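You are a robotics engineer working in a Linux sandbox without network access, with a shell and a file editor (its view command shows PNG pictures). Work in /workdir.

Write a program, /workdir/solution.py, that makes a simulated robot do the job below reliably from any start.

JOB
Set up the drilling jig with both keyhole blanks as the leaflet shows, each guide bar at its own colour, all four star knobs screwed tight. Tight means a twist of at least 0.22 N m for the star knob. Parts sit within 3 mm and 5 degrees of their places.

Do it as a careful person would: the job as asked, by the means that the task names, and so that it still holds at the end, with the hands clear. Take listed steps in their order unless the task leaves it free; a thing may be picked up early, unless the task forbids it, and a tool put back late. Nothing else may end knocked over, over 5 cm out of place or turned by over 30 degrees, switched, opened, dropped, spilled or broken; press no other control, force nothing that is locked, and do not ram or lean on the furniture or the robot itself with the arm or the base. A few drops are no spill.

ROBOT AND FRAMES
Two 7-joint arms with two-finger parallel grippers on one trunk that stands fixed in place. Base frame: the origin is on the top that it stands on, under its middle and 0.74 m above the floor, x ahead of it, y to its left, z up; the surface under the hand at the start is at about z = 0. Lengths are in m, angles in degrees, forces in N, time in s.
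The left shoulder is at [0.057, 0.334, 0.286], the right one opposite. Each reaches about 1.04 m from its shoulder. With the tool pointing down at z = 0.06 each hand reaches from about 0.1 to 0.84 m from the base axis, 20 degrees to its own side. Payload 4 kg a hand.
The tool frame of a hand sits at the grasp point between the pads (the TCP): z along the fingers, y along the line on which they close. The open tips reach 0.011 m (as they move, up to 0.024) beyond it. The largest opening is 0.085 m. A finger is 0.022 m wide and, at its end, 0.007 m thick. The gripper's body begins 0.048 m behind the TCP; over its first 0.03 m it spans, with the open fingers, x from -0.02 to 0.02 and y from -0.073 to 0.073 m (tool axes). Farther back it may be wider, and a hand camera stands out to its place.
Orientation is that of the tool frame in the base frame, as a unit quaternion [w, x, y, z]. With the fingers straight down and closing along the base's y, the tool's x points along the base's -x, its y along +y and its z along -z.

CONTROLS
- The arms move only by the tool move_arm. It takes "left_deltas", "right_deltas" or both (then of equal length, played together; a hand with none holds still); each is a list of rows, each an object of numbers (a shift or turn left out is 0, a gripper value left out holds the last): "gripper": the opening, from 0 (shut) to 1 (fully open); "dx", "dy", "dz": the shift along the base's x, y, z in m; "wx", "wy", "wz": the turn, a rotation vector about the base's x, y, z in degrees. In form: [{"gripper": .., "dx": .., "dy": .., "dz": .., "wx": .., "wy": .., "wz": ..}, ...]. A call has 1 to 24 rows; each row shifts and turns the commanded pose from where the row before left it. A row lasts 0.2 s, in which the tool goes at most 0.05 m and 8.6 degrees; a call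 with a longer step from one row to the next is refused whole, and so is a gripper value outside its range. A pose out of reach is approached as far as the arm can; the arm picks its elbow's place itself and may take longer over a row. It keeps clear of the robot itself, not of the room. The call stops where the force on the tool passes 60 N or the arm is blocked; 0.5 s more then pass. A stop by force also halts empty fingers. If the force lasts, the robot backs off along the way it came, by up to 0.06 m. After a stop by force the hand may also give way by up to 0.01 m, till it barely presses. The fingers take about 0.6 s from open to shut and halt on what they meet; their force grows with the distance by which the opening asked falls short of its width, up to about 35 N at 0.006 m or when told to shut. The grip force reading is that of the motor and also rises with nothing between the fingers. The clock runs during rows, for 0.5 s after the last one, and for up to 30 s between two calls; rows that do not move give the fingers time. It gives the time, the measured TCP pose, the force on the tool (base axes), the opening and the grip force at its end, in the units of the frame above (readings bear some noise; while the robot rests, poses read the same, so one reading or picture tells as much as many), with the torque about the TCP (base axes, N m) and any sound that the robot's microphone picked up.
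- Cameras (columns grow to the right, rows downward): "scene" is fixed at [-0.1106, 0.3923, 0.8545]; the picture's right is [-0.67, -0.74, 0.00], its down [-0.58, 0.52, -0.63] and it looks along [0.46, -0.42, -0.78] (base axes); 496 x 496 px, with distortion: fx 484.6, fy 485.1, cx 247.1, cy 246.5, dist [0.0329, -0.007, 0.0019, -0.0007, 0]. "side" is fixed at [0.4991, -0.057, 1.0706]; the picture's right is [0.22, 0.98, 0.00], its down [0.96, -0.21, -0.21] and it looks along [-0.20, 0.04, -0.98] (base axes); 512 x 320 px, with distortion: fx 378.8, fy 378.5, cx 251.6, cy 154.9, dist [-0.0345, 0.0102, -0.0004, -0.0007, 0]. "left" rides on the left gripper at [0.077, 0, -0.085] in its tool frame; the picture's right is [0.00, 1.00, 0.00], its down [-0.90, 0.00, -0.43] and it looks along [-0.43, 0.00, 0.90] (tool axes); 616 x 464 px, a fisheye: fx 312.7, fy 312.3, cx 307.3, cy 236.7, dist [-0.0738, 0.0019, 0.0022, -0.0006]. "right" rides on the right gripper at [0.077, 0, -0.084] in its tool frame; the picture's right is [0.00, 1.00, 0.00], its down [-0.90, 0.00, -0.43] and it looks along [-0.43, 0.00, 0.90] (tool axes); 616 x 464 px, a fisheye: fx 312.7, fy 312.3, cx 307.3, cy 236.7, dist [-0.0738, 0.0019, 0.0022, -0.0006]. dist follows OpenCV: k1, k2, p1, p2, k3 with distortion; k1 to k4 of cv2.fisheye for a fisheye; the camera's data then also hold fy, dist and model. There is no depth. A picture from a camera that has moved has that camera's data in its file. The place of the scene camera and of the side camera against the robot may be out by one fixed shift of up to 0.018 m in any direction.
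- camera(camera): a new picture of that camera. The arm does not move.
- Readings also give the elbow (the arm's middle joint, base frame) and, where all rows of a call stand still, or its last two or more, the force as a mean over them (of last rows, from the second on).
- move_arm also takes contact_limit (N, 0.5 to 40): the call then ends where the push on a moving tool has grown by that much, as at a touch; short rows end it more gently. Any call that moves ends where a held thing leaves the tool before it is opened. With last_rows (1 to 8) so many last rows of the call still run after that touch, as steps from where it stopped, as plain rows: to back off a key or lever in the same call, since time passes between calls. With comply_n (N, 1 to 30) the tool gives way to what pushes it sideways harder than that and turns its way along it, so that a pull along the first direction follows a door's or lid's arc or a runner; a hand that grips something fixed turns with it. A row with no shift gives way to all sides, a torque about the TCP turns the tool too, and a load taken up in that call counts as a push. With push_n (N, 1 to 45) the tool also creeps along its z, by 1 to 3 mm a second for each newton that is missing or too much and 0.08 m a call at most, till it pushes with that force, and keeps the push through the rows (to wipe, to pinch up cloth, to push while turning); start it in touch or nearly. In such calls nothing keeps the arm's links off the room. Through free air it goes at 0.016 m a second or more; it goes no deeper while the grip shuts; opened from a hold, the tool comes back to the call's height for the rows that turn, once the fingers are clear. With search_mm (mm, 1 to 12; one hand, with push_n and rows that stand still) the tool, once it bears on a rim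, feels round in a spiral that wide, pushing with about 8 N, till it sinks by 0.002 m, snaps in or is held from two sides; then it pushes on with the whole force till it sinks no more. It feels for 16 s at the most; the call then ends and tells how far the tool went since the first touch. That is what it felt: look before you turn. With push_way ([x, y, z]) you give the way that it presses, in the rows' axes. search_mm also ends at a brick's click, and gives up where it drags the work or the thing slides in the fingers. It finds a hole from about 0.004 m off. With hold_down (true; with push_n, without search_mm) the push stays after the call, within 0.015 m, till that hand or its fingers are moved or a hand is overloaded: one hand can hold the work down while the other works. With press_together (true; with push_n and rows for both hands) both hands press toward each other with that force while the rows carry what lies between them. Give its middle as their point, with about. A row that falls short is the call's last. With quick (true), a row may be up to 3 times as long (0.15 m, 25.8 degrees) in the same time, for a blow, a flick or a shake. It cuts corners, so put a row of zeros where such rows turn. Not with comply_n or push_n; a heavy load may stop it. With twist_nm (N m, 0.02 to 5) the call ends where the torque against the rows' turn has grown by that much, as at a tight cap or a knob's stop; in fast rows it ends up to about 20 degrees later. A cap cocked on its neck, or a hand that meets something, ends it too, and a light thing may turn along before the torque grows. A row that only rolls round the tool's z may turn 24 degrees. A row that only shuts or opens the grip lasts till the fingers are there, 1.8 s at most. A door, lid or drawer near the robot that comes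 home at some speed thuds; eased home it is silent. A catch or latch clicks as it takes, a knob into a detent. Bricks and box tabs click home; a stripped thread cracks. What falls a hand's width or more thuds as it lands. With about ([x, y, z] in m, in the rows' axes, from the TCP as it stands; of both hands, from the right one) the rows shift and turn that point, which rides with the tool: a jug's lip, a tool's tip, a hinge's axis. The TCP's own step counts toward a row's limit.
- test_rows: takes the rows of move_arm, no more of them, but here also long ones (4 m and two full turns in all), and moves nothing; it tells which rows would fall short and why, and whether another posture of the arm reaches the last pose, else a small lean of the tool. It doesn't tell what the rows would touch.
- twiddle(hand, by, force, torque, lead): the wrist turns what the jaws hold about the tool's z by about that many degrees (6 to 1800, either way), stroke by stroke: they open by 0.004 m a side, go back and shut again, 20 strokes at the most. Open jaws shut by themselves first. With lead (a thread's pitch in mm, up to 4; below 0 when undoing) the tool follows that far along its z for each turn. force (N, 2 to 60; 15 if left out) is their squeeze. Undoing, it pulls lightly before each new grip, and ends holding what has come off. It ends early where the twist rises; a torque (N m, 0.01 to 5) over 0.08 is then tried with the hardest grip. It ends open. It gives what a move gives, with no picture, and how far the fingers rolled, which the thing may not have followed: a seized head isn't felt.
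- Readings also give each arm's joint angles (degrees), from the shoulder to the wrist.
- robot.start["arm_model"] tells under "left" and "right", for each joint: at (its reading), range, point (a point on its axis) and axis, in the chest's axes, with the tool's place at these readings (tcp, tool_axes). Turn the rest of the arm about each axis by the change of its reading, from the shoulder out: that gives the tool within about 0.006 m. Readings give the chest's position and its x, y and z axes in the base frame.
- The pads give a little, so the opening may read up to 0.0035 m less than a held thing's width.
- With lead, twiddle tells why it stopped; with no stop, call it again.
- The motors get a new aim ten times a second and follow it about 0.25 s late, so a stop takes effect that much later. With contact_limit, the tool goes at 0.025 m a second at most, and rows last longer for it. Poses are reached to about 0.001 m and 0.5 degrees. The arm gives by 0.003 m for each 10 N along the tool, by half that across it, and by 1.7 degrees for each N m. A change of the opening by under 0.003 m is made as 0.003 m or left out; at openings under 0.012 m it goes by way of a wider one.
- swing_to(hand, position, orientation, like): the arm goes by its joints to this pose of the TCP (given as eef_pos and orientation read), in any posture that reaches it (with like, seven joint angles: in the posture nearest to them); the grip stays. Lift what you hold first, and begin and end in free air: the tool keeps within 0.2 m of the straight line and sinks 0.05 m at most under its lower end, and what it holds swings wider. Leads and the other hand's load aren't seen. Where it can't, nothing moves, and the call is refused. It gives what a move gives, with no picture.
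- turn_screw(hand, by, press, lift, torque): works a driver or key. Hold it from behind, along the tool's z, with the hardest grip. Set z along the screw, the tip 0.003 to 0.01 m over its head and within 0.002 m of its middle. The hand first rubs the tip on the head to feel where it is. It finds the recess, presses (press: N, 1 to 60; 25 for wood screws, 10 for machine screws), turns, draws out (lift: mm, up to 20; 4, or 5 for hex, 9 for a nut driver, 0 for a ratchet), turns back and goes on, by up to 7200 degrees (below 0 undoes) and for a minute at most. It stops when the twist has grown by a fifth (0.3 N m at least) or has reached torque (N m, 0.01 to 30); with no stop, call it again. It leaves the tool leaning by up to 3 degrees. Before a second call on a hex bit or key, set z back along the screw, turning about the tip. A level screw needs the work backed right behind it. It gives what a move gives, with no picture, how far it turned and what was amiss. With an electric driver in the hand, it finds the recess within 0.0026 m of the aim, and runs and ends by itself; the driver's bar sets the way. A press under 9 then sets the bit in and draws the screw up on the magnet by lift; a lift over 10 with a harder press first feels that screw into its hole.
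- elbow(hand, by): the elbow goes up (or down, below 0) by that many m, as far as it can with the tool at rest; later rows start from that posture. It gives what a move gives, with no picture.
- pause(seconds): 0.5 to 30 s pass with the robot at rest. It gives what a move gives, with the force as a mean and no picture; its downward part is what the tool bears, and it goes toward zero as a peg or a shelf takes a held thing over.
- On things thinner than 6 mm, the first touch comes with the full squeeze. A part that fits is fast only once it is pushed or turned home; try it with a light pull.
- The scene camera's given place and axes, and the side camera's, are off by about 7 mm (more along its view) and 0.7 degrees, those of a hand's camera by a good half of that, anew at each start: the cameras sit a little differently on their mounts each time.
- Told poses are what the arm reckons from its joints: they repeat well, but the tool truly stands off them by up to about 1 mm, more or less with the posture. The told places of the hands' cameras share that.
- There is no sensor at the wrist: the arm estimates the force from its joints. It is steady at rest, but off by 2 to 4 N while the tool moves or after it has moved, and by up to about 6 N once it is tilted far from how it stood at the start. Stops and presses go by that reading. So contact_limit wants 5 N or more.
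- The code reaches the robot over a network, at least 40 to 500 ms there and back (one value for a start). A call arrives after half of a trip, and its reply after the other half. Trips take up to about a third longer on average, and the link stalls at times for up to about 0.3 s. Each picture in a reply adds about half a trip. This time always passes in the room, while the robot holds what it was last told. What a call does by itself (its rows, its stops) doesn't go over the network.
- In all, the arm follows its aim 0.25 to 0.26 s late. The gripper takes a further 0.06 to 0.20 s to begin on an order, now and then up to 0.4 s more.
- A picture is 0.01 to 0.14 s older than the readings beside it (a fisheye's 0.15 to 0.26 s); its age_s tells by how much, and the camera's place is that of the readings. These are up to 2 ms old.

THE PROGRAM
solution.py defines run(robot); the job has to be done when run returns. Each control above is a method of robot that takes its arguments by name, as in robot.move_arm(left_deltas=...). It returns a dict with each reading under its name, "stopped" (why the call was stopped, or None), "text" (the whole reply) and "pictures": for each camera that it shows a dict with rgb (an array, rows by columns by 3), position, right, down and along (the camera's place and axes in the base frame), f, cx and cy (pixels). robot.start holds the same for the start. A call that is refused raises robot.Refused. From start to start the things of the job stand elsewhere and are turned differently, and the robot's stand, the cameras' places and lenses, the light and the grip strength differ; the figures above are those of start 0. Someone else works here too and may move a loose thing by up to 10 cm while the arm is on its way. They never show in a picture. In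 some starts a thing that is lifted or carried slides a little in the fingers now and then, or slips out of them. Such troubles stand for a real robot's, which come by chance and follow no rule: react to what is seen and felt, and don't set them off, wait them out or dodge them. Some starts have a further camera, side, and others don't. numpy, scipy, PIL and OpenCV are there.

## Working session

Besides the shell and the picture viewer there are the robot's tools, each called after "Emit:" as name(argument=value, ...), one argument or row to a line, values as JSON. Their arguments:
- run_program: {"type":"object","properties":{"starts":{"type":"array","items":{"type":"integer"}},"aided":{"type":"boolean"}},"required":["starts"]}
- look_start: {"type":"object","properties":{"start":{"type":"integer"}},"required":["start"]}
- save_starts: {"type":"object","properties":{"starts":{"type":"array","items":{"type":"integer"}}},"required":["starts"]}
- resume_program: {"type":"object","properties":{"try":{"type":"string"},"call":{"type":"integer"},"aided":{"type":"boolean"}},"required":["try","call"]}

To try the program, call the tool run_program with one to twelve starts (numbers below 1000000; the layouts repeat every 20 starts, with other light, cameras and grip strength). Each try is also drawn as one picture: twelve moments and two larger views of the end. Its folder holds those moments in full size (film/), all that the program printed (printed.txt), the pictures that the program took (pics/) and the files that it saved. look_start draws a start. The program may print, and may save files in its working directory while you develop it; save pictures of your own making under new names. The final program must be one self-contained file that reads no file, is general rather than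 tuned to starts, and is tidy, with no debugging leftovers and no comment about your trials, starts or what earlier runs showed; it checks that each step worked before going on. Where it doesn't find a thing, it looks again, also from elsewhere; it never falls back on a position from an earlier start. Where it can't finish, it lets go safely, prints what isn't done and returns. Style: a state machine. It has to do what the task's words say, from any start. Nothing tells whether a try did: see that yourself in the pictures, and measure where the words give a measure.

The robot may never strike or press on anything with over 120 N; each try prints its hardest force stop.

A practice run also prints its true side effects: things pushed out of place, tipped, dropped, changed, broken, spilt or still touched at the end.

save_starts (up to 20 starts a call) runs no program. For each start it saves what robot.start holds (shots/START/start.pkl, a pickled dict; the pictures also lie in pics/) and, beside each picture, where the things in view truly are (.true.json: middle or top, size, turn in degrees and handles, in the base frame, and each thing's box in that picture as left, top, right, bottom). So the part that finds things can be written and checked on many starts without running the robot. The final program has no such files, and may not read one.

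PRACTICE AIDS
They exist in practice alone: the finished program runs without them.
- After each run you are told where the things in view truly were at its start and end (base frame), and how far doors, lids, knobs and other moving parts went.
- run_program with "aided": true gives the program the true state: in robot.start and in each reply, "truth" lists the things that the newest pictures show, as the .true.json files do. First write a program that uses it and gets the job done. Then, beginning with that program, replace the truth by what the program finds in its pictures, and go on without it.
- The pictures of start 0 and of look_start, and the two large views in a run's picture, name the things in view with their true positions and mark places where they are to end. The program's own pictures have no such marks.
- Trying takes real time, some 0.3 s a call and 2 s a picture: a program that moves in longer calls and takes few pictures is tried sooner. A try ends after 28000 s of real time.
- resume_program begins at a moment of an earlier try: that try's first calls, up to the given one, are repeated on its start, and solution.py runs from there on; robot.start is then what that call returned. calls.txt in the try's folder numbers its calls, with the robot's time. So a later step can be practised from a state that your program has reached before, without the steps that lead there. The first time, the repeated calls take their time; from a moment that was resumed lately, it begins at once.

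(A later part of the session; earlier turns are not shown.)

```bash
cd /workdir; cat src/3*; cat src/4*
```

```text
# ---------------------------------------------------------------- pictures

Fit = namedtuple("Fit", "pose score count")


def ramp(value, low, high):
    return np.clip((value - low) / (high - low), 0, 1)


def doubled(v):
    """Plane vectors with their angles doubled and their lengths squared, so that opposite ones agree."""
    return np.stack([v[..., 0] ** 2 - v[..., 1] ** 2, 2 * v[..., 0] * v[..., 1]], axis=-1)


def grain(layers):
    """Across which direction (doubled) an edge runs at each point of the layers, whichever side is the lighter."""
    slopes = [np.dstack([ndimage.gaussian_filter(layer, 0.6, order=order) for order in ((0, 1), (1, 0))]) for layer in layers]
    power = sum((slope ** 2).sum(axis=2) for slope in slopes)
    usual = (power + ndimage.gaussian_filter(power, 1.5)) / 2 + 0.015 ** 2
    return (sum(map(doubled, slopes)) / usual[..., None]).astype(np.float32)


class Picture:
    """One picture, with its camera's pose corrected by the mount found in calibration."""

    def __init__(self, data, mount=np.eye(4), grey=np.zeros(3), hand=()):
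        axes = Rotation.from_matrix(np.array([data["right"], data["down"], data["along"]]).T)
        self.told = pose(data["position"], axes.as_matrix())
        self.T = self.told @ mount
        self.focal = np.array([data["f"], data.get("fy", data["f"])])
        self.centre = np.array([data["cx"], data["cy"]])
        self.dist = list(data.get("dist", [])) + [0.0] * 5
        self.fisheye = data.get("model") == "fisheye"
        self.image = cv2.GaussianBlur(np.asarray(data["rgb"], np.float32), (0, 0), 0.7)
        self.grey = grey            # the log colour of neutral grey in this camera
        self.hand = list(hand)      # the boxes of the hand that stand in the picture
        self._classes = None

    @property
    def eye(self):
        return self.T[:3, 3]

    def project(self, points):
        x, y, z = np.moveaxis((points - self.eye) @ self.T[:3, :3], -1, 0)
        k = self.dist
        if self.fisheye:
            r = np.hypot(x, y) + 1e-12
            a = np.arctan2(r, z)
            scale = a * np.polyval([k[3], k[2], k[1], k[0], 1], a * a) / r
            u, v = x * scale, y * scale
        else:
            x, y = np.clip([x / np.maximum(z, 1e-3), y / np.maximum(z, 1e-3)], -1.5, 1.5)
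            r2 = x * x + y * y
            scale = np.polyval([k[4], k[1], k[0], 1], r2)
            u = x * scale + 2 * k[2] * x * y + k[3] * (r2 + 2 * x * x)
            v = y * scale + 2 * k[3] * x * y + k[2] * (r2 + 2 * y * y)
        return np.stack([u, v], axis=-1) * self.focal + self.centre

    def shows(self, points, blockers=()):
        """Which points lie in the picture and are covered neither by the hand nor by `blockers`."""
        pixel = self.project(points)
        size = np.array(self.image.shape[1::-1])
        seen = ((pixel > 3) & (pixel < size - 4)).all(axis=-1)
        if self.fisheye:
            seen &= np.linalg.norm((pixel - self.centre) / self.focal, axis=-1) < 0.94
        for box in self.hand + list(blockers):
            seen &= ~box.hides(self.eye, points)
        return seen

    def sample(self, image, pixels):
        pixels = pixels.astype(np.float32)
        return cv2.remap(image, pixels[..., 0], pixels[..., 1], cv2.INTER_LINEAR, borderMode=cv2.BORDER_REPLICATE)

    def colour_at(self, points):
        """The median log colour at those of the points that are in view."""
        pixels = self.project(points[self.shows(points)])
        return np.median(np.log(self.sample(self.image, pixels[None])[0] + 6), axis=0)

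    def share(self, colour, points):
        return self.sample(self.classes()[colour], self.project(points)[None]).mean()

    def regrade(self, grey):
        self.grey, self._classes = grey, None

    def classes(self):
        """How much each pixel belongs to each colour class; also the grain of the picture."""
        if self._classes is None:
            log = np.log(self.image + 6) - self.grey
            red, blue = log[..., 0] - log[..., 1], log[..., 2] - log[..., 1]
            warm, light = red - blue, log.mean(axis=2)
            mat = (warm < -0.07) & (warm > -0.35) & (self.image[..., 2] > 30)
            light = light - np.median(light[mat] if mat.any() else light)
            hue = cv2.GaussianBlur(warm, (0, 0), 1.0)
            gold = ramp(-blue, 0.5, 0.8) * ramp(-red, -0.8, -0.6)
            glare = cv2.dilate(gold, np.ones((7, 7))) * ramp(light, 0.2, 0.45) * ramp(-blue, 0.1, 0.25)
            ridge = cv2.morphologyEx(log[..., 2], cv2.MORPH_TOPHAT, cv2.getStructuringElement(cv2.MORPH_ELLIPSE, (19, 19)))
            self._classes = {
                "red": ramp(red, 0.5, 0.75),
                "blue": ramp(-warm, 0.42, 0.62),
                "wood": ramp(warm, 0.1, 0.24) * ramp(-red, -0.6, -0.45) * ramp(blue, -0.7, -0.5),
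                "gold": np.maximum(gold, glare),
                "paper": ramp(light, 0.2, 0.45) * ramp(warm, -0.1, -0.02),
                "dark": ramp(hue, -0.09, 0.0) * ramp(-hue, -0.26, -0.16) * ramp(-light, -0.2, 0.1),
                "mat": ramp(-hue, 0.03, 0.08) * ramp(hue, -0.42, -0.32),
                "steel": ramp(ridge, 0.1, 0.25) * (1 - gold),
                "grain": grain([light, warm]),
            }
        return self._classes

    def contour(self, rims):
        """Pixels round the silhouette of some cylinders, and outward normals as long as their share of it."""
        pixels = self.project(rims)
        corner = pixels.min(axis=(0, 1)) - 1
        fine = np.round((pixels - corner) * 4).astype(np.int32)
        mask = np.zeros(fine.max(axis=(0, 1))[::-1] + 4, np.uint8)
        for rim in fine:
            cv2.fillConvexPoly(mask, cv2.convexHull(rim), 1)
        line = cv2.findContours(mask, cv2.RETR_EXTERNAL, cv2.CHAIN_APPROX_NONE)[0][0][:, 0]
        normals = (np.roll(line, 4, axis=0) - np.roll(line, -4, axis=0))[::5, ::-1] * [1, -1]
        return line[::5] / 4 + corner, normals / np.linalg.norm(normals, axis=1).sum()

    def likeness(self, kind, T, shifts=np.zeros((1, 3))):
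        """How well edges and colours bear out a small part's silhouette, about 0 to 1, at T moved by each shift."""
        line, normals = self.contour(apply(T, RIMS[kind]))
        middle, out, classes = middle_of(kind, T), unit(normals), self.classes()
        pixels = (line + (self.project(middle + shifts) - self.project(middle))[:, None]).astype(np.float32)
        edge = (self.sample(classes["grain"], pixels) * doubled(out)).sum(axis=2)
        step = self.sample(classes[kind.colour], pixels - 2 * out) - self.sample(classes[kind.colour], pixels + 2 * out)
        return (0.77 * edge + 0.23 * step) @ np.linalg.norm(normals, axis=1)

    def find_edges(self, edges, T, reach, blockers=()):
        """The model's edge points in view; for each, the pixel and normal of the edge near it, and whether there is one."""
        points, normals = apply(T, edges.points), edges.normals @ T[:3, :3].T
        facing = (normals * unit(self.eye - points)).sum(axis=1) > 0.03
        use = self.shows(points, blockers) & ~(edges.walled & facing)
        points, normals = points[use], normals[use]
        if not use.any():
            return points, points[:, :2], points[:, :2], use[use]
        pixel = self.project(points)
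        along = self.project(points + MM * np.cross(T[:3, 2], normals)) - pixel
        across = unit(along[:, ::-1] * [1, -1])
        across *= np.sign(((self.project(points + MM * normals) - pixel) * across).sum(axis=1))[:, None]
        steps = np.arange(-reach - 1.5, reach + 1.51, 0.5)
        profile = self.sample(self.image, pixel[:, None] + steps[:, None] * across[:, None])
        profile = (profile * edges.tones[use][:, None]).sum(axis=2)
        drop, steps = profile[:, :-4] - profile[:, 4:], steps[2:-2]
        best = (drop * (1 - 0.4 * (steps / steps[-1]) ** 2))[:, 1:-1].argmax(axis=1) + 1
        before, peak, after = (drop[np.arange(len(best)), best + i] for i in (-1, 0, 1))
        offset = steps[best] + 0.25 * (before - after) / np.minimum(before - 2 * peak + after, -1e-6)
        found = (peak > 4) & (np.abs(offset - steps[best]) < 0.6)
        return edges.points[use], pixel + np.where(found, offset, 0)[:, None] * across, across, found

    def misfit(self, marks, T):
        points, pixel, across, found = marks
        return ((self.project(apply(T, points)) - pixel) * across).sum(axis=1)[found]

    def fit(self, edges, start, spread, reaches=(7, 4, 2, 2), blockers=(), frame=None):
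        """Move a model from `start` on to the edges in the picture.

        `spread` says how freely it may shift and turn in its own axes, or in those of `frame`.
        """
        frame = start if frame is None else frame
        spread, step, inside = np.asarray(spread, float), np.zeros(6), inverse(frame) @ start

        def moved(by):
            return nudged(frame, by) @ inside

        for reach in reaches:
            marks = self.find_edges(edges, moved(step), reach, blockers)
            if marks[3].sum() < 6:
                return Fit(start, 0.0, len(marks[3]))
            slope = np.stack([self.misfit(marks, moved(step + 1e-5 * axis)) for axis in np.eye(6)], axis=1)
            error = self.misfit(marks, moved(step))
            slope = (slope - error[:, None]) / 1e-5
            change = np.zeros(6)
            for _ in range(6):
                weight = 2.0 / (1 + ((error + slope @ change) / max(0.4, reach / 4)) ** 2)
                change = np.linalg.solve((slope.T * weight) @ slope + np.diag(spread ** -2),
                                         -(slope.T * weight) @ error - step / spread ** 2)
            step += change
        good = np.abs(self.misfit(marks, moved(step))) < 1.0
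        return Fit(moved(step), good.sum() / len(marks[3]), len(marks[3]))


class Grid:
    """A level, square lattice of points; index (i, j) runs along the base's x and y."""

    def __init__(self, centre, half, pitch):
        self.pitch, count = pitch, int(half / pitch)
        self.corner = np.asarray(centre[:2]) - count * pitch
        line = np.arange(2 * count + 1) * pitch
        self.xy = self.corner + np.stack(np.meshgrid(line, line, indexing="ij"), axis=-1)

    def points(self, z):
        return np.dstack([self.xy, np.full(self.xy.shape[:2], z)])

    def heights(self, boxes):
        """How high the upright boxes reach over each point."""
        tops = [(box.T[2, 3] + box.half[2]) * (box.distance(self.points(box.T[2, 3]).reshape(-1, 3)) < 0) for box in boxes]
        return np.max(tops, axis=0).reshape(self.xy.shape[:2])

    def lay(self, picture, z, *colours, blockers=()):
        """The picture's colour classes as they fall on the plane at height z, then where it shows that plane."""
        points = self.points(z)
        pixels = picture.project(points)
        return [picture.sample(picture.classes()[colour], pixels) for colour in colours] + [picture.shows(points, blockers)]

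    def stencil(self, outlines, yaw, half):
        """A kernel that is 1 inside the turned outlines."""
        count = int(half * MM / self.pitch) + 1
        kernel = np.zeros((2 * count + 1,) * 2, np.uint8)
        for outline in outlines:
            corners = outline @ turn(z=yaw)[:2, :2].T * MM / self.pitch + count
            cv2.fillPoly(kernel, [np.round(corners[:, ::-1] * 16).astype(np.int32)], 1, shift=4)
        return kernel.astype(np.float32)

    def match(self, layers, yaws):
        """Slide and turn a pattern over the lattice; gives the best score and turn at each point.

        Each layer is a map of +1, -1 or 0 (unseen), the outlines where it should be +1, and those where it should be -1.
        """
        half = max(np.linalg.norm(outline, axis=1).max() for _, on, off in layers for outline in on + off)
        scores = []
        for yaw in yaws:
            score = 0
            for signs, on, off in layers:
                inside = self.stencil(on, yaw, half)
                outside = self.stencil(off, yaw, half) * (1 - inside)
                kernel = inside / inside.sum() - outside / outside.sum()
                score = score + cv2.filter2D(signs, -1, kernel, borderType=cv2.BORDER_CONSTANT)
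            scores.append(score / (2 * len(layers)))
        return np.max(scores, axis=0), yaws[np.argmax(scores, axis=0)]

    def peaks(self, score, yaw, least, spacing):
        """Scores and poses of the local maxima, best first."""
        tops = np.argwhere((score > least) & (score == ndimage.maximum_filter(score, 5)))
        kept = []
        for i, j in sorted(tops, key=lambda top: -score[tuple(top)]):
            T = planar(*self.xy[i, j], yaw[i, j])
            if all(apart(T, other) > spacing for _, other in kept):
                kept.append((float(score[i, j]), T))
        return kept


def signed(share, seen):
    return ((2 * share - 1) * seen).astype(np.float32)


# ---------------------------------------------------------------- finding things

def spot_plate(picture, grid):
    """Scores and rough poses of the plate, from its red and blue patches."""
    *shares, seen = grid.lay(picture, PLATE_TOP * MM, *ROW)
    layers = [(signed(share, seen), [patch for c, patch in PATCHES if c == colour], [rectangle(45, 130, x)])
              for share, (colour, x) in zip(shares, ROW.items())]
    return grid.peaks(*grid.match(layers, np.arange(0, 360, 5) * DEG), 0.35, 0.1)[:1]


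def measure_plate(picture, near):
    """The plate's pose in a hand camera's picture, with no trust in the camera's mount."""
    for _, rough in spot_plate(picture, Grid(near[:2, 3], 0.22, 2 * MM)):
        fit = picture.fit(PLATE.edges, rough, [10 * MM] * 3 + [0.015, 0.015, 0.1], (14, 8, 4, 2, 2), placed(STUD_SOLIDS, rough))
        if fit.score > 0.55 and fit.count > 100:
            return fit.pose
    return None


def solve_mount(views):
    """The camera's true place on its mount, and the plate's pose, from pictures of the plate around the wrist's axis."""
    marks = [picture.find_edges(PLATE.edges, T, 2, placed(STUD_SOLIDS, T)) for picture, T in views]
    first = views[0][1]
    start = planar(*first[:2, 3], heading(first))
    spread = np.array([3 * MM] * 3 + [0.005] * 3 + [1, 1, 0.5 * MM, 0.0015, 0.0015, 1])

    def errors(step, softness):
        result = []
        for (picture, _), mark in zip(views, marks):
            picture.T = nudged(picture.told, step[:6])
            result.append(picture.misfit(mark, nudged(start, step[6:])))
        result = np.concatenate(result)
        return np.r_[np.sign(result) * np.sqrt(np.log1p((result / softness) ** 2)) * softness, step / spread]

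    step = np.zeros(12)
    for softness in (10, 2, 0.5):
        step = optimize.least_squares(errors, step, x_scale=MM, args=(softness,)).x
    return nudged(np.eye(4), step[:6]), nudged(start, step[6:]), np.median(np.abs(errors(step, 10)[:-12]))


def mosaic(pictures, points, colour, blockers=()):
    """How much of a colour the pictures show at each point, the steepest views counting most; 0 where none shows it."""
    total = weights = 1e-9
    for picture in pictures:
        weight = picture.shows(points, blockers) * unit(picture.eye - points)[..., 2] ** 8
        total = total + weight * picture.sample(picture.classes()[colour], picture.project(points))
        weights = weights + weight
    return (total - 1e-9) / weights


def find_leaflets(pictures, plate, blockers):
    """Boxes for the sheets that lean along the wall, from the white margins on which they stand."""
    xs, ys = np.arange(170, 290, 2.0), np.arange(-1000, 1000, 3.0)
    points = apply(plate, np.stack(np.meshgrid(xs, ys, [0], indexing="ij"), axis=-1)[:, :, 0] * MM)
    paper, mat = (mosaic(pictures, points, colour, blockers) > 0.5 for colour in ("paper", "mat"))
    rows = ndimage.binary_opening(paper, np.ones((2, 4))).argmax(axis=0)
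    feet = np.flatnonzero((rows > 6) & mat[rows - 6, np.arange(len(ys))])
    boxes = []
    for foot in np.split(feet, np.flatnonzero(np.diff(ys[feet]) > 150) + 1):
        if len(foot) > 25:
            slope, x = stats.siegelslopes(xs[rows[foot]], ys[foot])
            ends = ys[foot[np.abs(xs[rows[foot]] - x - slope * ys[foot]) < 10][[0, -1]]]
            unseen = max(0.0, LEAFLET_WIDTH - np.ptp(ends))     # an end that points away from the plate may be out of sight
            ends += [-1, 1] * (4 + unseen * (ends * [-1, 1] > 0))
            boxes.append(leaflet(plate @ planar((x - 3) * MM, 0, -slope), ends))
    return boxes


def spot(kind, picture, grid, screens, least, aloft):
    """Scores and rough poses of the things of a kind, best first; `aloft` ones may lie on top of other things."""
    outline, z, period = SMALL_MARKS.get(kind, (kind.outline, kind.height, kind.period))
    levels, hits = [RACK_TOP * MM * (kind is BLANK)], []
    if aloft and kind in RIMS:
        z = z + np.minimum(grid.heights(screens), HIGHEST_REST)
    elif aloft:
        levels = np.arange(0, HIGHEST_REST, RACK_TOP * MM)
    for level in levels:
        share, seen = grid.lay(picture, level + z, kind.colour, blockers=screens)
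        layers = [(signed(share, seen), [outline], [widened(outline, 7)])]
        peaks = grid.peaks(*grid.match(layers, np.arange(0, period or DEG, 4 * DEG)), least,
                           max(0.012, 0.9 * np.ptp(outline, axis=0).min() * MM))
        hits += [(score, shift(z=level) @ T) for score, T in peaks]
    return sorted(hits, key=lambda hit: -hit[0])


def likeness(kind, pictures, T, shifts=np.zeros((1, 3))):
    return np.mean([picture.likeness(kind, T, shifts) for picture in pictures], axis=0)


def settle(kind, pictures, T):
    """Move a small part from T until it fits the pictures best; its height and tilt change only where several ask for it."""
    shifts = Grid((0, 0), 5 * MM, 0.6 * MM).points(0.0).reshape(-1, 3)
    T = shift(*shifts[likeness(kind, pictures, T, shifts).argmax()]) @ T
    middle, hinge = shift(*middle_of(kind, T)), np.cross(UP, T[:3, 2])

    def moved(step):
        x, y, spin, z, tip = step * MM / [1, 1, kind.height / 2, 1, kind.height / 2]
        return shift(x, y, z) @ middle @ turn(z=spin) @ turn(*tip * hinge) @ inverse(middle) @ T

    def gain(step):
        return likeness(kind, pictures, moved(step))[0] - np.minimum(0.025 * np.abs(step[3:]), 0.08).sum()

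    axes, best = np.eye(5)[:5 if len(pictures) > 1 else 3], np.zeros(5)
    score = gain(best)
    for size in (1.5, 0.7, 0.3):
        for _ in range(6):
            before = score
            for move in np.vstack([axes, -axes]) * size:
                if (better := gain(best + move)) > score:
                    best, score = best + move, better
            if score == before:
                break
    return Fit(moved(best), float(score), len(pictures))


def locate(kind, pictures, place, ground):
    """The pose near a place in which a small part fits the pictures best; it rests on the table, the ground boxes or wood."""
    grid, guesses = Grid(place, 0.014, 1.2 * MM), []
    floor, shifts = grid.heights(ground).ravel(), (grid.points(0.0) - np.r_[place[:2], 0]).reshape(-1, 3)
    for level, tilt in itertools.product(np.unique(np.r_[floor[floor < HIGHEST_REST], WOOD_TOPS]), TILTS[kind]):
        doubts = np.where(floor > level + 2 * MM, 1, 0.07 * (floor < level - 2 * MM) + 0.04 * (tilt == LEANING))
        period = 2 * np.pi if tilt % 180 else kind.period or DEG
        poses = [planar(*place[:2], yaw, level) @ resting(kind, tilt) for yaw in np.arange(0, period, 5 * MM / kind.height)]
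        if doubts.min() < 1:
            scores = np.array([likeness(kind, pictures, T, shifts) - doubts for T in poses])
            i, j = np.unravel_index(scores.argmax(), scores.shape)
            guesses.append((scores[i, j], doubts[j], shift(*shifts[j]) @ poses[i]))
            if len(pictures) == 1 and scores[i, j] > 0.8:       # one picture can tell no more than that
                break
    fits = [(settle(kind, pictures, T), doubt) for _, doubt, T in sorted(guesses, key=lambda guess: -guess[0])[:4]]
    return max((fit._replace(score=fit.score - doubt) for fit, doubt in fits),
               key=lambda fit: (fit.score > least_fit(kind, fit.pose), fit.score), default=Fit(pose(place), 0.0, 0))


def measure(kind, picture, T, within, blockers=()):
    """The exact pose of a large thing that rests at most about `within` from T."""
    reach = round(np.clip(within * picture.focal[0] / np.linalg.norm(T[:3, 3] - picture.eye), 4, 9))
    return picture.fit(kind.edges, T, [within, within, 0.6 * MM, 0.002, 0.002, 0.1], (reach, 4, 2, 2), blockers)


def measure_askew(kind, picture, T, blockers):
    """The same for one whose height and tilt aren't known; so much freedom counts against the fit."""
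    spread = [6 * MM, 6 * MM, 8 * MM, 0.1, 0.1 if kind is BLANK else 0.01, 0.1]
    fit = picture.fit(kind.edges, T, spread, (12, 9, 6, 4, 2, 2), blockers)
    return fit._replace(score=fit.score - 0.06)


def find_pins(picture, block):
    """The pins that stand in the block: their tops are not wooden."""
    poses = [block @ shift(x * MM, y * MM, PIN_FOOT * MM) for x, y in PIN_SEATS]
    return [T for T in poses if shows_pin(picture, T)]


def shows_pin(picture, T):
    top = apply(T, np.c_[circle(1.5 * MM, corners=8), np.full(8, PIN.height)])
    return picture.shows(top).all() and picture.share("wood", top) < 0.5


def least_fit(kind, T):
    """The score that a find must reach; on top of other things, much looks a little like a small part."""
    return max(LEAST_FIT[kind], 0.68 * (level_of(kind, T) > 2 * MM)) if kind in RIMS else 0.6


def examine(kind, picture, place, screens, within, aloft=False):
    """The exact poses of the loose things of a kind that a close picture shows round a place, the likeliest first."""
    here = pose(place)
    grid = Grid(place, within + 0.02, MM) if kind in RIMS else Grid(place, within + 0.07, 2 * MM)
    hits = [T for _, T in spot(kind, picture, grid, screens, LEAST_PATCH.get(kind, 0.5), aloft)[:8]]
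    if kind in RIMS:    # a pin on end shows no bright bar, and much else does: there the place and the best match come first
        hits = [here] + hits if kind is PIN else sorted(hits, key=lambda T: apart(T, here))
        fits = (locate(kind, [picture], T[:3, 3], screens) for T in hits)
    else:
        hits += [T @ turn(z=np.pi) for T in hits]
        fits = [measure(kind, picture, T, 6 * MM, screens) for T in hits]
        fits += [measure_askew(kind, picture, T, screens) for T in hits if aloft]
        fits = sorted((fit for fit in fits if fit.count > 0.25 * len(kind.edges.points)
                       and clearance(apply(fit.pose, [(kind.height - 4.5 * MM) * UP]), screens) > 0),
                      key=lambda fit: apart(fit.pose, here) - 0.3 * fit.score)
    for fit in fits:
        if kind is not KNOB or within > 0.1: note(f"   {kind.name} {show(fit.pose)} {fit.score:.2f} {fit.count}")  # DEV
        if fit.score > least_fit(kind, fit.pose):
            yield fit.pose


class Clutter:
    """Low things on the table: for each sort, where on a grid they stand and how high they are."""

    def __init__(self, grid, sorts):
        self.grid = grid
        self.sorts = [((ndimage.distance_transform_edt(~np.pad(taken, 1, constant_values=True)) - 0.5) * grid.pitch, top)
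                      for taken, top in sorts]

    def distances(self, points):
        """The least distance from the points to each sort of thing."""
        index = ((points[:, :2] - self.grid.corner) / self.grid.pitch + 1).T
        return [np.hypot(np.maximum(ndimage.map_coordinates(gaps, index, order=1, mode="nearest"), 0),
                         np.maximum(points[:, 2] - top, 0)).min() for gaps, top in self.sorts]


# Colour class: two heights between which such things have upright sides, and their top.
CLUTTER_HEIGHTS = {"wood": (1, 10, 19), "red": (20, 29, 29), "blue": (20, 29, 29), "gold": (8, 15, 21)}


def clutter_round(picture, centre, known, level=0.0):
    """The coloured things round a place, other than those in the `known` boxes, and what the picture doesn't show.

    A `level` above the table is that of the wood on which something lies there.
    """
    grid, known = Grid(centre, 0.2, 1.25 * MM), [box.grown(MM) for box in known]
    sorts = [(~picture.shows(grid.points(0.01)), LOW_THINGS)]
    for colour, (low, high, top) in CLUTTER_HEIGHTS.items():
        laid = [grid.lay(picture, z * MM, colour, blockers=known) for z in (low, high)]
        taken = np.all([(share > 0.5) & seen for share, seen in laid], axis=0)
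        sorts.append((ndimage.binary_opening(taken, np.ones((3, 3))), level if colour == "wood" and level > 5 * MM else top * MM))
    return Clutter(grid, sorts)


def not_bare(picture, known):
    """All that a picture doesn't show to be bare mat."""
    grid = Grid(picture.eye, 0.3, 2.5 * MM)
    mat, seen = grid.lay(picture, 0.0, "mat", blockers=known)
    return Clutter(grid, [(ndimage.binary_opening(mat < 0.5, np.ones((2, 2))) | ~seen, LOW_THINGS)])
```

```bash
cd /workdir; cat src/5*; cat src/6*
```

```text
# ---------------------------------------------------------------- one arm

class Setback(Exception):
    """A step did not work; the state machine looks again and retries."""


class Refusal(Setback):
    """The robot did not accept a call, so nothing has moved."""


Posture = namedtuple("Posture", "joints slack links")
ROW_KEYS = ("dx", "dy", "dz", "wx", "wy", "wz")


def tool_pose(position, yaw, pitch=0.0):
    """A tool that points down; pitch leans its wrist toward the side of its camera."""
    return shift(*position) @ turn(z=yaw) @ turn(y=-pitch) @ POINTING_DOWN


def between(A, B, step):
    """Poses from A (left out) to B, one for each row."""
    way, spin = B[:3, 3] - A[:3, 3], rotation_between(A, B)
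    count = int(np.ceil(max(1, np.linalg.norm(way) / step, np.linalg.norm(spin) / (7 * DEG))))
    return [pose(A[:3, 3] + t * way, (turn(*(t * spin)) @ A)[:3, :3]) for t in np.arange(1, count + 1) / count]


def angle_about(axis, a, b):
    return np.arctan2(axis @ np.cross(a, b), a @ b)


class Arm:
    """Moves one hand, and keeps track of the pose that it was last told."""

    def __init__(self, robot, readings, name):
        self.robot, self.readings, self.name = robot, readings, name
        model = robot.start["arm_model"][name]
        chest = pose(robot.start["chest position"], np.array(robot.start["chest axes"]).T)
        points = apply(chest, model["point"] + [model["tcp"]])
        self.hinges = list(zip(points, np.array(model["axis"]) @ chest[:3, :3].T, np.array(model["at"]) * DEG))
        self.tool = chest @ pose(model["tcp"], Rotation.from_matrix(np.array(model["tool_axes"]).T).as_matrix())
        self.shoulder = np.r_[points[0, :2], points[1, 2]]
        self.upper, self.fore, self.last = np.linalg.norm(np.diff(points[1::2], axis=0), axis=1)
        self.sense = -np.sign(model["axis"][0][2])
        self.aim, self.doubt = self.T, 0.0
        self.mount, self.grey = np.eye(4), np.zeros(3)
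        self.plate = None       # the plate's pose as this arm reckons it
        self.calibrated = self.parked = False
        self.shut = False       # the fingers have been told to shut

    @property
    def T(self):
        w, *xyz = self.readings[self.name + "_orientation"]
        return pose(self.readings[self.name + "_eef_pos"], Rotation.from_quat(xyz + [w]).as_matrix())

    @property
    def opening(self):
        return self.readings[self.name + "_opening"]

    @property
    def joints(self):
        return np.array(self.readings[self.name + "_joint angles"]) * DEG

    @property
    def force(self):
        return np.array(self.readings[self.name + "_wrist_force"])

    def bearing(self, T):
        wrist = T[:3, 3] - self.last * T[:3, 2] - self.shoulder
        return np.arctan2(wrist[1], wrist[0])

    def posture(self, T):
        """The joint angles for a tool pose with the elbow up, the reach to spare, and the elbow and wrist."""
        wrist = T[:3, 3] - self.last * T[:3, 2]
        way = wrist - self.shoulder
        span = np.linalg.norm(way)
        slack = min(span - 0.262, self.upper + self.fore - 0.008 - span, np.hypot(*way[:2]) - 0.1)
        lift = np.arccos(np.clip((span ** 2 + self.upper ** 2 - self.fore ** 2) / (2 * span * self.upper), -1, 1))
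        hinge = unit(np.cross(UP, way))
        upper = (turn(*(-lift * hinge))[:3, :3]) @ way / span
        elbow = self.shoulder + self.upper * upper
        fore = unit(wrist - elbow)
        bend = unit(np.cross(fore, T[:3, 2]))
        bend *= np.sign(bend @ hinge + 1e-9)
        joints = np.array([-self.sense * self.bearing(T), angle_about(hinge, UP, upper), 0,
                           angle_about(hinge, upper, fore), self.sense * angle_about(fore, hinge, bend),
                           angle_about(bend, fore, T[:3, 2]), self.sense * angle_about(T[:3, 2], bend, -T[:3, 1])])
        return Posture(joints, min(slack, (112 * DEG - abs(joints[5])) * 0.3), (elbow, wrist))

    def forward(self, joints):
        """The tool's pose, and the elbow and wrist, at these joint angles."""
        T, points = np.eye(4), []
        for (point, axis, zero), angle in zip(self.hinges, joints):
            points.append(apply(T, point))
            T = T @ shift(*point) @ turn(*((angle - zero) * axis)) @ shift(*-point)
        return T @ self.tool, (points[3], points[5])

    def spine(self, links):
        """Points along the middle of the upper arm and the forearm."""
        elbow, wrist = links
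        return np.vstack([np.linspace(self.shoulder, elbow, 7)[2:], np.linspace(elbow, wrist, 7)[1:]])

    def call(self, control, **arguments):
        try:
            reply = getattr(self.robot, control)(**arguments)
        except self.robot.Refused as refusal:
            raise Refusal(f"{control} was refused: {refusal}") from None
        self.readings.update({key: value for key, value in reply.items() if key != "pictures"})
        return reply

    def rows(self, poses):
        steps = zip([self.aim] + poses, poses)
        return [dict(zip(ROW_KEYS, map(float, np.r_[B[:3, 3] - A[:3, 3], rotation_between(A, B) / DEG])))
                for A, B in steps]

    def forget_aim(self):
        self.aim, self.doubt = self.T, 10.0

    def follow(self, poses, free=True, opening=None, **options):
        """Run through the poses, one row each; gives why the arm stopped, or None.

        After a free move the reading scatters about the aim, so it refines what is known of the aim.
        """
        while poses:
            part, poses = poses[:24], poses[24:]
            rows = self.rows(part)
            if opening is not None:
                rows[0]["gripper"], self.shut = float(np.clip(opening / FULL_OPENING, 0, 1)), opening == 0
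            stopped = self.call("move_arm", **{self.name + "_deltas": rows}, **options)["stopped"]
            if stopped or "push_n" in options or "comply_n" in options:
                self.forget_aim()
                return stopped
            self.aim = part[-1]
        if free:
            gain = (self.doubt + 0.05) / (self.doubt + 1.05)
            self.aim = pose(self.aim[:3, 3] + gain * (self.T - self.aim)[:3, 3],
                            (turn(*gain * rotation_between(self.aim, self.T)) @ self.aim)[:3, :3])
            self.doubt = gain
        return None

    def move(self, goal, step=0.025, **options):
        return self.follow(between(self.aim, goal, step), **options)

    def glide(self, goal, step=0.025, **options):
        """A straight move on which nothing should be met."""
        stopped = self.move(goal, step, **options)
        if stopped:
            raise Setback("stopped on the way: " + stopped)

    def grip(self, opening):
        self.follow([self.aim], free=False, opening=opening)

    def swing(self, goal, joints, splits=3):
        """Go by the joints; a swing that is refused is made in two halves."""
        x, y, z, w = Rotation.from_matrix(goal[:3, :3]).as_quat()
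        try:
            stopped = self.call("swing_to", hand=self.name, position=goal[:3, 3].tolist(), orientation=[w, x, y, z],
                                like=(joints / DEG).tolist())["stopped"]
        except Refusal:
            if not splits:
                raise
            halfway = (self.joints + joints) / 2
            self.swing(self.forward(halfway)[0], halfway, splits - 1)
            self.swing(goal, joints, splits - 1)
            return
        self.forget_aim()
        if stopped:
            raise Setback("stopped on the way: " + stopped)

    def press(self, force, **options):
        """Push straight down until the hand sinks no further."""
        self.follow([self.aim] * (2 if options else 10), push_n=force, push_way=[0, 0, -1], **options)

    def lower(self, z, limit):
        """Go straight down to height z; gives whether something was met before that."""
        return bool(self.move(shift(z=min(z - self.aim[2, 3], -MM)) @ self.aim, 4 * MM, contact_limit=limit))

    def rise(self, by, **options):
        """Go straight up; after a push the aim lies deeper than the hand, so a second move may be needed."""
        goal = shift(z=by) @ self.aim
        for _ in range(2):
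            self.glide(goal, 0.01, **options)
            if abs((self.T - goal)[2, 3]) < 3 * MM:
                break

    def solids(self):
        elbow, wrist = self.forward(self.joints)[1]
        return [rod(self.shoulder, elbow, 0.05), rod(elbow, wrist, 0.05)] + placed(HAND_BODY, self.T)


# ---------------------------------------------------------------- both arms among the obstacles

BODY_POINTS = np.vstack([box.skin(20 * MM) for box in HAND_BODY])
LOW_THINGS = 0.032      # loose parts and their holders are all lower than this
IMPOSSIBLE = 100.0      # a cost that rules a choice out


@lru_cache(maxsize=64)
def finger_points(opening, pitch):
    return np.vstack([box.skin(pitch) for box in finger_boxes(opening)])


def penalty(room, wanted, needed):
    """A cost that rises as the room shrinks below what is wanted, and is impossible below what is needed."""
    return 4 * max(0.0, 1 - room / wanted) ** 2 + (IMPOSSIBLE + 1e4 * (needed - room) if room < needed else 0)


Way = namedtuple("Way", "corners postures")     # from one end of a route: straight moves, then swings


class Router:
    """Finds a clear way for one hand: straight up, by swings of the joints, and straight down."""

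    def __init__(self, cell, arm, goal, load, opening):
        self.cell, self.arm, self.ends = cell, arm, (arm.aim, goal)
        self.boxes = cell.obstacles() + cell.other(arm).solids()
        self.cloud = np.vstack([BODY_POINTS] + [box.skin(8 * MM) for box in load]
                               + [finger_points(round(width, 3), 12 * MM) for width in (arm.opening, opening)])
        self.end_rooms = [clearance(apply(T, self.cloud), self.boxes) for T in self.ends]
        self.slack = min(0.0, arm.posture(arm.aim).slack - 0.005)
        self.link_room = min(0.005, cell.link_room(arm, arm.forward(arm.joints)[1]) - 0.005)
        self.hang = -min(apply(pose(rotation=T[:3, :3]), self.cloud)[:, 2].min() for T in self.ends)
        self.height = self.hang + max(box.T[2, 3] + box.half[2] for box in cell.jig) + 0.022 + 0.03 * (cell.failed_flights % 4)

    def clear(self, T):
        """Whether the hand has room at T; near the ends it needs no more than it has there."""
        needed = min([0.012] + [room - 2 * MM + 0.1 * np.linalg.norm((T - end)[:3, 3])
                                for end, room in zip(self.ends, self.end_rooms)])
        return clearance(apply(T, self.cloud), self.boxes) >= needed

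    def can_glide(self, corners):
        poses = [T for A, B in zip(corners, corners[1:]) if not np.allclose(A, B) for T in between(A, B, 0.015)]
        return all(posture.slack >= self.slack and abs(posture.joints[6]) < 173 * DEG and self.clear(T)
                   for T, posture in zip(poses, map(self.arm.posture, poses)))

    @staticmethod
    def sweep(a, b):
        """About how far the hand goes between two postures."""
        return (np.abs(b - a) * [0.6, 0.6, 0.4, 0.5, 0.3, 0.3, 0.12]).max()

    def can_swing(self, a, b):
        return all(apply(T, self.cloud)[:, 2].min() >= LOW_THINGS + 0.025 and self.clear(T)
                   and self.cell.link_room(self.arm, links) >= self.link_room
                   for T, links in map(self.arm.forward, np.linspace(a, b, int(self.sweep(a, b) / 0.015) + 2)[1:-1]))

    def way_up(self, side, attempt):
        arm, T = self.arm, self.ends[side]
        aside = shift(*self.cell.random.normal(0, 0.04, 2)) @ T if attempt > 3 else T
        top = shift(z=max(0.0, self.height + [0, 0.04, 0.1, 0.17][attempt % 4] - T[2, 3])) @ aside
        joints = arm.posture(top).joints
        if side == 0:
            joints = arm.joints + wrap(joints - arm.posture(T).joints)
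        return Way([T, aside, top], [joints]) if self.can_glide([T, aside, top]) else None

    def way_to(self, joints, ways):
        near = sorted(ways, key=lambda way: self.sweep(way.postures[-1], joints))[:3]
        return next((Way(way.corners, way.postures + [joints]) for way in near if self.can_swing(way.postures[-1], joints)), None)

    def stopover(self):
        """A random clear posture somewhere between the ends."""
        arm, uniform = self.arm, self.cell.random.uniform
        low, high = np.sort([arm.bearing(T) for T in self.ends]) + np.array([-15, 15]) * DEG
        place = apply(planar(*arm.shoulder[:2], uniform(low, high)), [uniform(0.12, 0.55), 0, self.height + uniform(0, 0.3)])
        T = tool_pose(place, uniform(0, 2 * np.pi))
        joints, slack, _ = arm.posture(T)
        return joints if slack > 0 and max(abs(joints[0]), abs(joints[6])) < 168 * DEG and self.clear(T) else None

    def route(self, tries):
        """The straight moves out, the postures to swing through and the straight moves in; None if there is no way."""
        start, goal = self.ends
        near = apart(start, goal) < 0.03 and np.linalg.norm(rotation_between(start, goal)) < 20 * DEG
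        if near and min(start[2, 3], goal[2, 3]) - self.hang > LOW_THINGS + 0.01 and self.can_glide(self.ends):
            return [], [], [goal]
        trees = [], []
        for attempt in range(tries):
            stopover = self.stopover() if attempt > 3 and attempt % 5 else None
            for side in (0, 1):
                if stopover is not None:
                    way = self.way_to(stopover, trees[side])
                else:
                    way = self.way_up(side, attempt) if attempt < 4 or attempt % 5 == 0 else None
                if way:
                    trees[side].append(way)
                    if other := self.way_to(way.postures[-1], trees[1 - side]):
                        out, into = (other, way) if side else (way, other)
                        return out.corners, out.postures + into.postures[::-1], into.corners[::-1]
        return None


class Cell:
    """Chooses poses and paths for the hands; one works while the other is parked."""

    def __init__(self, robot):
        self.robot, self.readings = robot, dict(robot.start)
        self.arms = [Arm(robot, self.readings, name) for name in ("left", "right")]
        self.arm = None
        self.plate = np.eye(4)
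        self.leaflets = []
        self.jig = PLATE.solids + STUD_SOLIDS       # in the plate's frame; grows as parts go on
        self.pins = []                              # the pins that still stand in their block
        self.failed_grips = []                      # tool poses at which taking a part didn't work
        self.failed_flights = 0                     # in a row; each makes the next go higher
        self.random = np.random.default_rng(0)

    def other(self, arm):
        return self.arms[arm is self.arms[0]]

    def furniture(self):
        bases = [cylinder(52, (0, 350)).at(shift(*arm.shoulder[:2])) for arm in self.arms]
        return TRUNK + bases + self.leaflets

    def obstacles(self):
        unknown = [] if self.leaflets else [ANY_LEAFLET]
        return self.furniture() + placed(self.jig + [WALL] + FAR_ENDS + unknown, self.plate) + self.pins

    def link_room(self, arm, links):
        return clearance(arm.spine(links), TRUNK + [WALL.at(self.plate)] + self.leaflets, 0.1) - 0.05

    def reach_cost(self, arm, T):
        """How awkward the pose is for this arm: reach, wrist range, and its links near the trunk or the wall."""
        joints, slack, links = arm.posture(T)
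        return (penalty(slack, 0.04, 0.0) + penalty(np.pi - abs(joints[6]), 40 * DEG, 12 * DEG)
                + penalty(abs(joints[5]), 20 * DEG, 0.0) + penalty(self.link_room(arm, links), 0.03, 0.005))

    def body_cost(self, T, boxes, wanted=0.015):
        return penalty(clearance(apply(T, BODY_POINTS), boxes, wanted), wanted, 4 * MM)

    def air_cost(self, T):
        """How near to anything the open hand would be at T."""
        boxes, fingers = self.obstacles(), apply(T, finger_points(FULL_OPENING, 12 * MM))
        return self.body_cost(T, boxes, 0.03) + penalty(clearance(fingers, boxes), 0.03, 0.01)

    def change_cost(self, arm, T):
        """The bother of getting there: waking a parked arm, and turning the wrist."""
        return 1.5 * (arm is not self.arm) + 0.25 * abs(arm.posture(T).joints[6] - arm.joints[6])

    # ------------------------------------------------------------ paths

    def fly(self, arm, goal, load=(), opening=None, tries=150):
        """Take the hand, with the boxes it holds (tool frame), through free air to the goal."""
        route = Router(self, arm, goal, load, arm.opening if opening is None else opening).route(tries)
        if route is None:
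            raise Setback("no clear path")
        out, postures, into = route
        self.failed_flights += 1
        for T in out:
            if not np.allclose(T, arm.aim, atol=MM):
                arm.glide(T)
        hops = [joints for a, b in zip(postures, postures[1:]) if a is not b
                for joints in np.linspace(a, b, int(np.abs(b - a)[:2].max() / (55 * DEG)) + 2)[1:]]
        for joints in hops:
            arm.swing(into[0] if joints is hops[-1] else arm.forward(joints)[0], joints)
        for A, B in zip(into, into[1:-1]):
            if not np.allclose(A, B, atol=MM) and not np.allclose(B, goal, atol=MM):
                arm.glide(B)
        arm.glide(goal, opening=opening)
        if np.linalg.norm((arm.T - goal)[:3, 3]) > 5 * MM or np.linalg.norm(rotation_between(arm.T, goal)) > 3 * DEG:
            arm.forget_aim()
            raise Setback("the hand fell short")
        self.failed_flights = 0

    def travel(self, arm, goal, load=(), opening=None):
        self.park(self.other(arm))
        self.arm, arm.parked = arm, False
        self.fly(arm, goal, load, opening)

    def park(self, arm):
        """Swing an arm to its own side, as far round as it has plenty of room."""
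        if arm.parked:
            return
        outward, places = np.sign(arm.shoulder[1] - self.other(arm).shoulder[1]), []
        for radius, z in [(0.3, 0.3), (0.22, 0.43)]:
            for bearing in np.arange(-45, 91, 15):
                place = apply(planar(*arm.shoulder[:2], outward * bearing * DEG), [radius, 0, z])
                poses = [tool_pose(place, yaw) for yaw in np.arange(0, 360, 20) * DEG]
                costs = [self.reach_cost(arm, T) + self.change_cost(arm, T) + self.air_cost(T) for T in poses]
                if np.median(costs) > 8:
                    break
                places.append((-bearing, z, poses[np.argmin(costs)]))
        for *_, T in sorted(places, key=lambda place: place[:2])[:4]:
            try:
                self.fly(arm, T)
                arm.parked = True
                return
            except Setback as setback:
                print("parking elsewhere:", setback)
        raise Setback(f"the {arm.name} arm can't move aside")

    # ------------------------------------------------------------ looking

    def look(self):
        """A picture by the working hand, once it is at rest."""
        arm = self.arm
        arm.call("pause", seconds=0.5)
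        data = arm.call("camera", camera=arm.name)["pictures"][arm.name]
        in_the_way = placed(finger_boxes(arm.opening) + [PALM], arm.T) + self.other(arm).solids()[:2]
        return Picture(data, arm.mount, arm.grey, in_the_way)

    def view(self, point, height):
        """A picture from about `height` straight above the point, by whichever hand gets there best."""
        options = []
        for yaw, (extra, back, pitch, cost) in itertools.product(
                np.arange(0, 360, 15) * DEG + self.random.uniform(0, 15 * DEG),
                [(0, 0, -12, 0), (0.04, 0, -12, 1), (0.02, 0.025, 0, 1.5), (0.05, -0.02, -25, 3), (0.09, 0.02, -8, 3),
                 (0.04, 0.08, 12, 5), (0.06, 0.13, 25, 8)]):
            T = tool_pose((0, 0, 0), yaw, pitch * DEG)
            eye = apply(planar(*point[:2], yaw), [-back, 0, height + extra])
            T[:3, 3] = eye - T[:3, :3] @ CAMERA_AT
            options += [(cost + self.reach_cost(arm, T) + self.change_cost(arm, T), arm, T)
                        for arm in self.arms if arm.calibrated]
        chosen = []
        for arm in self.arms:
            costed = []
            for cost, _, T in sorted((option for option in options if option[1] is arm), key=lambda option: option[0]):
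                if cost < IMPOSSIBLE and sum(other[0] < cost for other in costed) < 2:
                    costed.append((cost + self.air_cost(T), arm, T))
            chosen += sorted(costed, key=lambda option: option[0])[:2]
        for cost, arm, T in sorted(chosen, key=lambda option: option[0]):
            if cost < IMPOSSIBLE:
                try:
                    self.travel(arm, T, opening=FULL_OPENING)
                    return self.look()
                except Setback as setback:
                    print("looking from elsewhere:", setback)
        raise Setback("no hand can look there")

    def calibrate(self, arm):
        """Turn the wrist alone above the plate to learn how the camera sits; gives the pictures."""
        toward = unit(np.r_[(arm.shoulder - self.plate[:3, 3])[:2], 0])
        places = [np.r_[self.plate[:2, 3], 0.19] + toward * d for d in (0, 0.03, -0.03, 0.06, -0.06, 0.09, 0.12, 0.15)]
        places = [place for place in places if arm.posture(tool_pose(place, 0)).slack > 0.03]
        if not places:
            raise Setback("the plate is out of reach")
        bearing = arm.bearing(tool_pose(places[0], 0))
        rolls = np.array([125, 0, -125]) * DEG * np.sign(arm.joints[6] + 1e-6)
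        goals = [tool_pose(places[0], bearing + np.pi - arm.sense * roll) for roll in rolls]
        self.travel(arm, goals[0], opening=FULL_OPENING)
        joints, views = arm.posture(goals[0]).joints, []
        for roll, goal in zip(rolls, goals):
            arm.swing(goal, np.r_[joints[:6], roll])
            picture = self.look()
            found = measure_plate(picture, self.plate)
            if found is not None:
                views.append((picture, found))
        if len(views) < 2:
            raise Setback("the plate isn't in the pictures")
        mount, plate, error = solve_mount(views)
        note(f"{arm.name} camera: {mm(mount[:3, 3])} plate {show(plate)} {error:.2f} {len(views)}")  # DEV
        if error > 0.6:
            raise Setback("the pictures of the plate disagree")
        middle = apply(plate, np.c_[circle(25 * MM), np.full(24, PLATE_TOP * MM)])
        arm.mount, arm.grey = mount, np.median([picture.colour_at(middle) for picture, _ in views
                                                if picture.shows(middle).any()], axis=0)
        self.plate = arm.plate = planar(*plate[:2, 3], heading(plate))
        arm.calibrated = True
        for picture, _ in views:
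            picture.regrade(arm.grey)
        return [picture for picture, _ in views]
```

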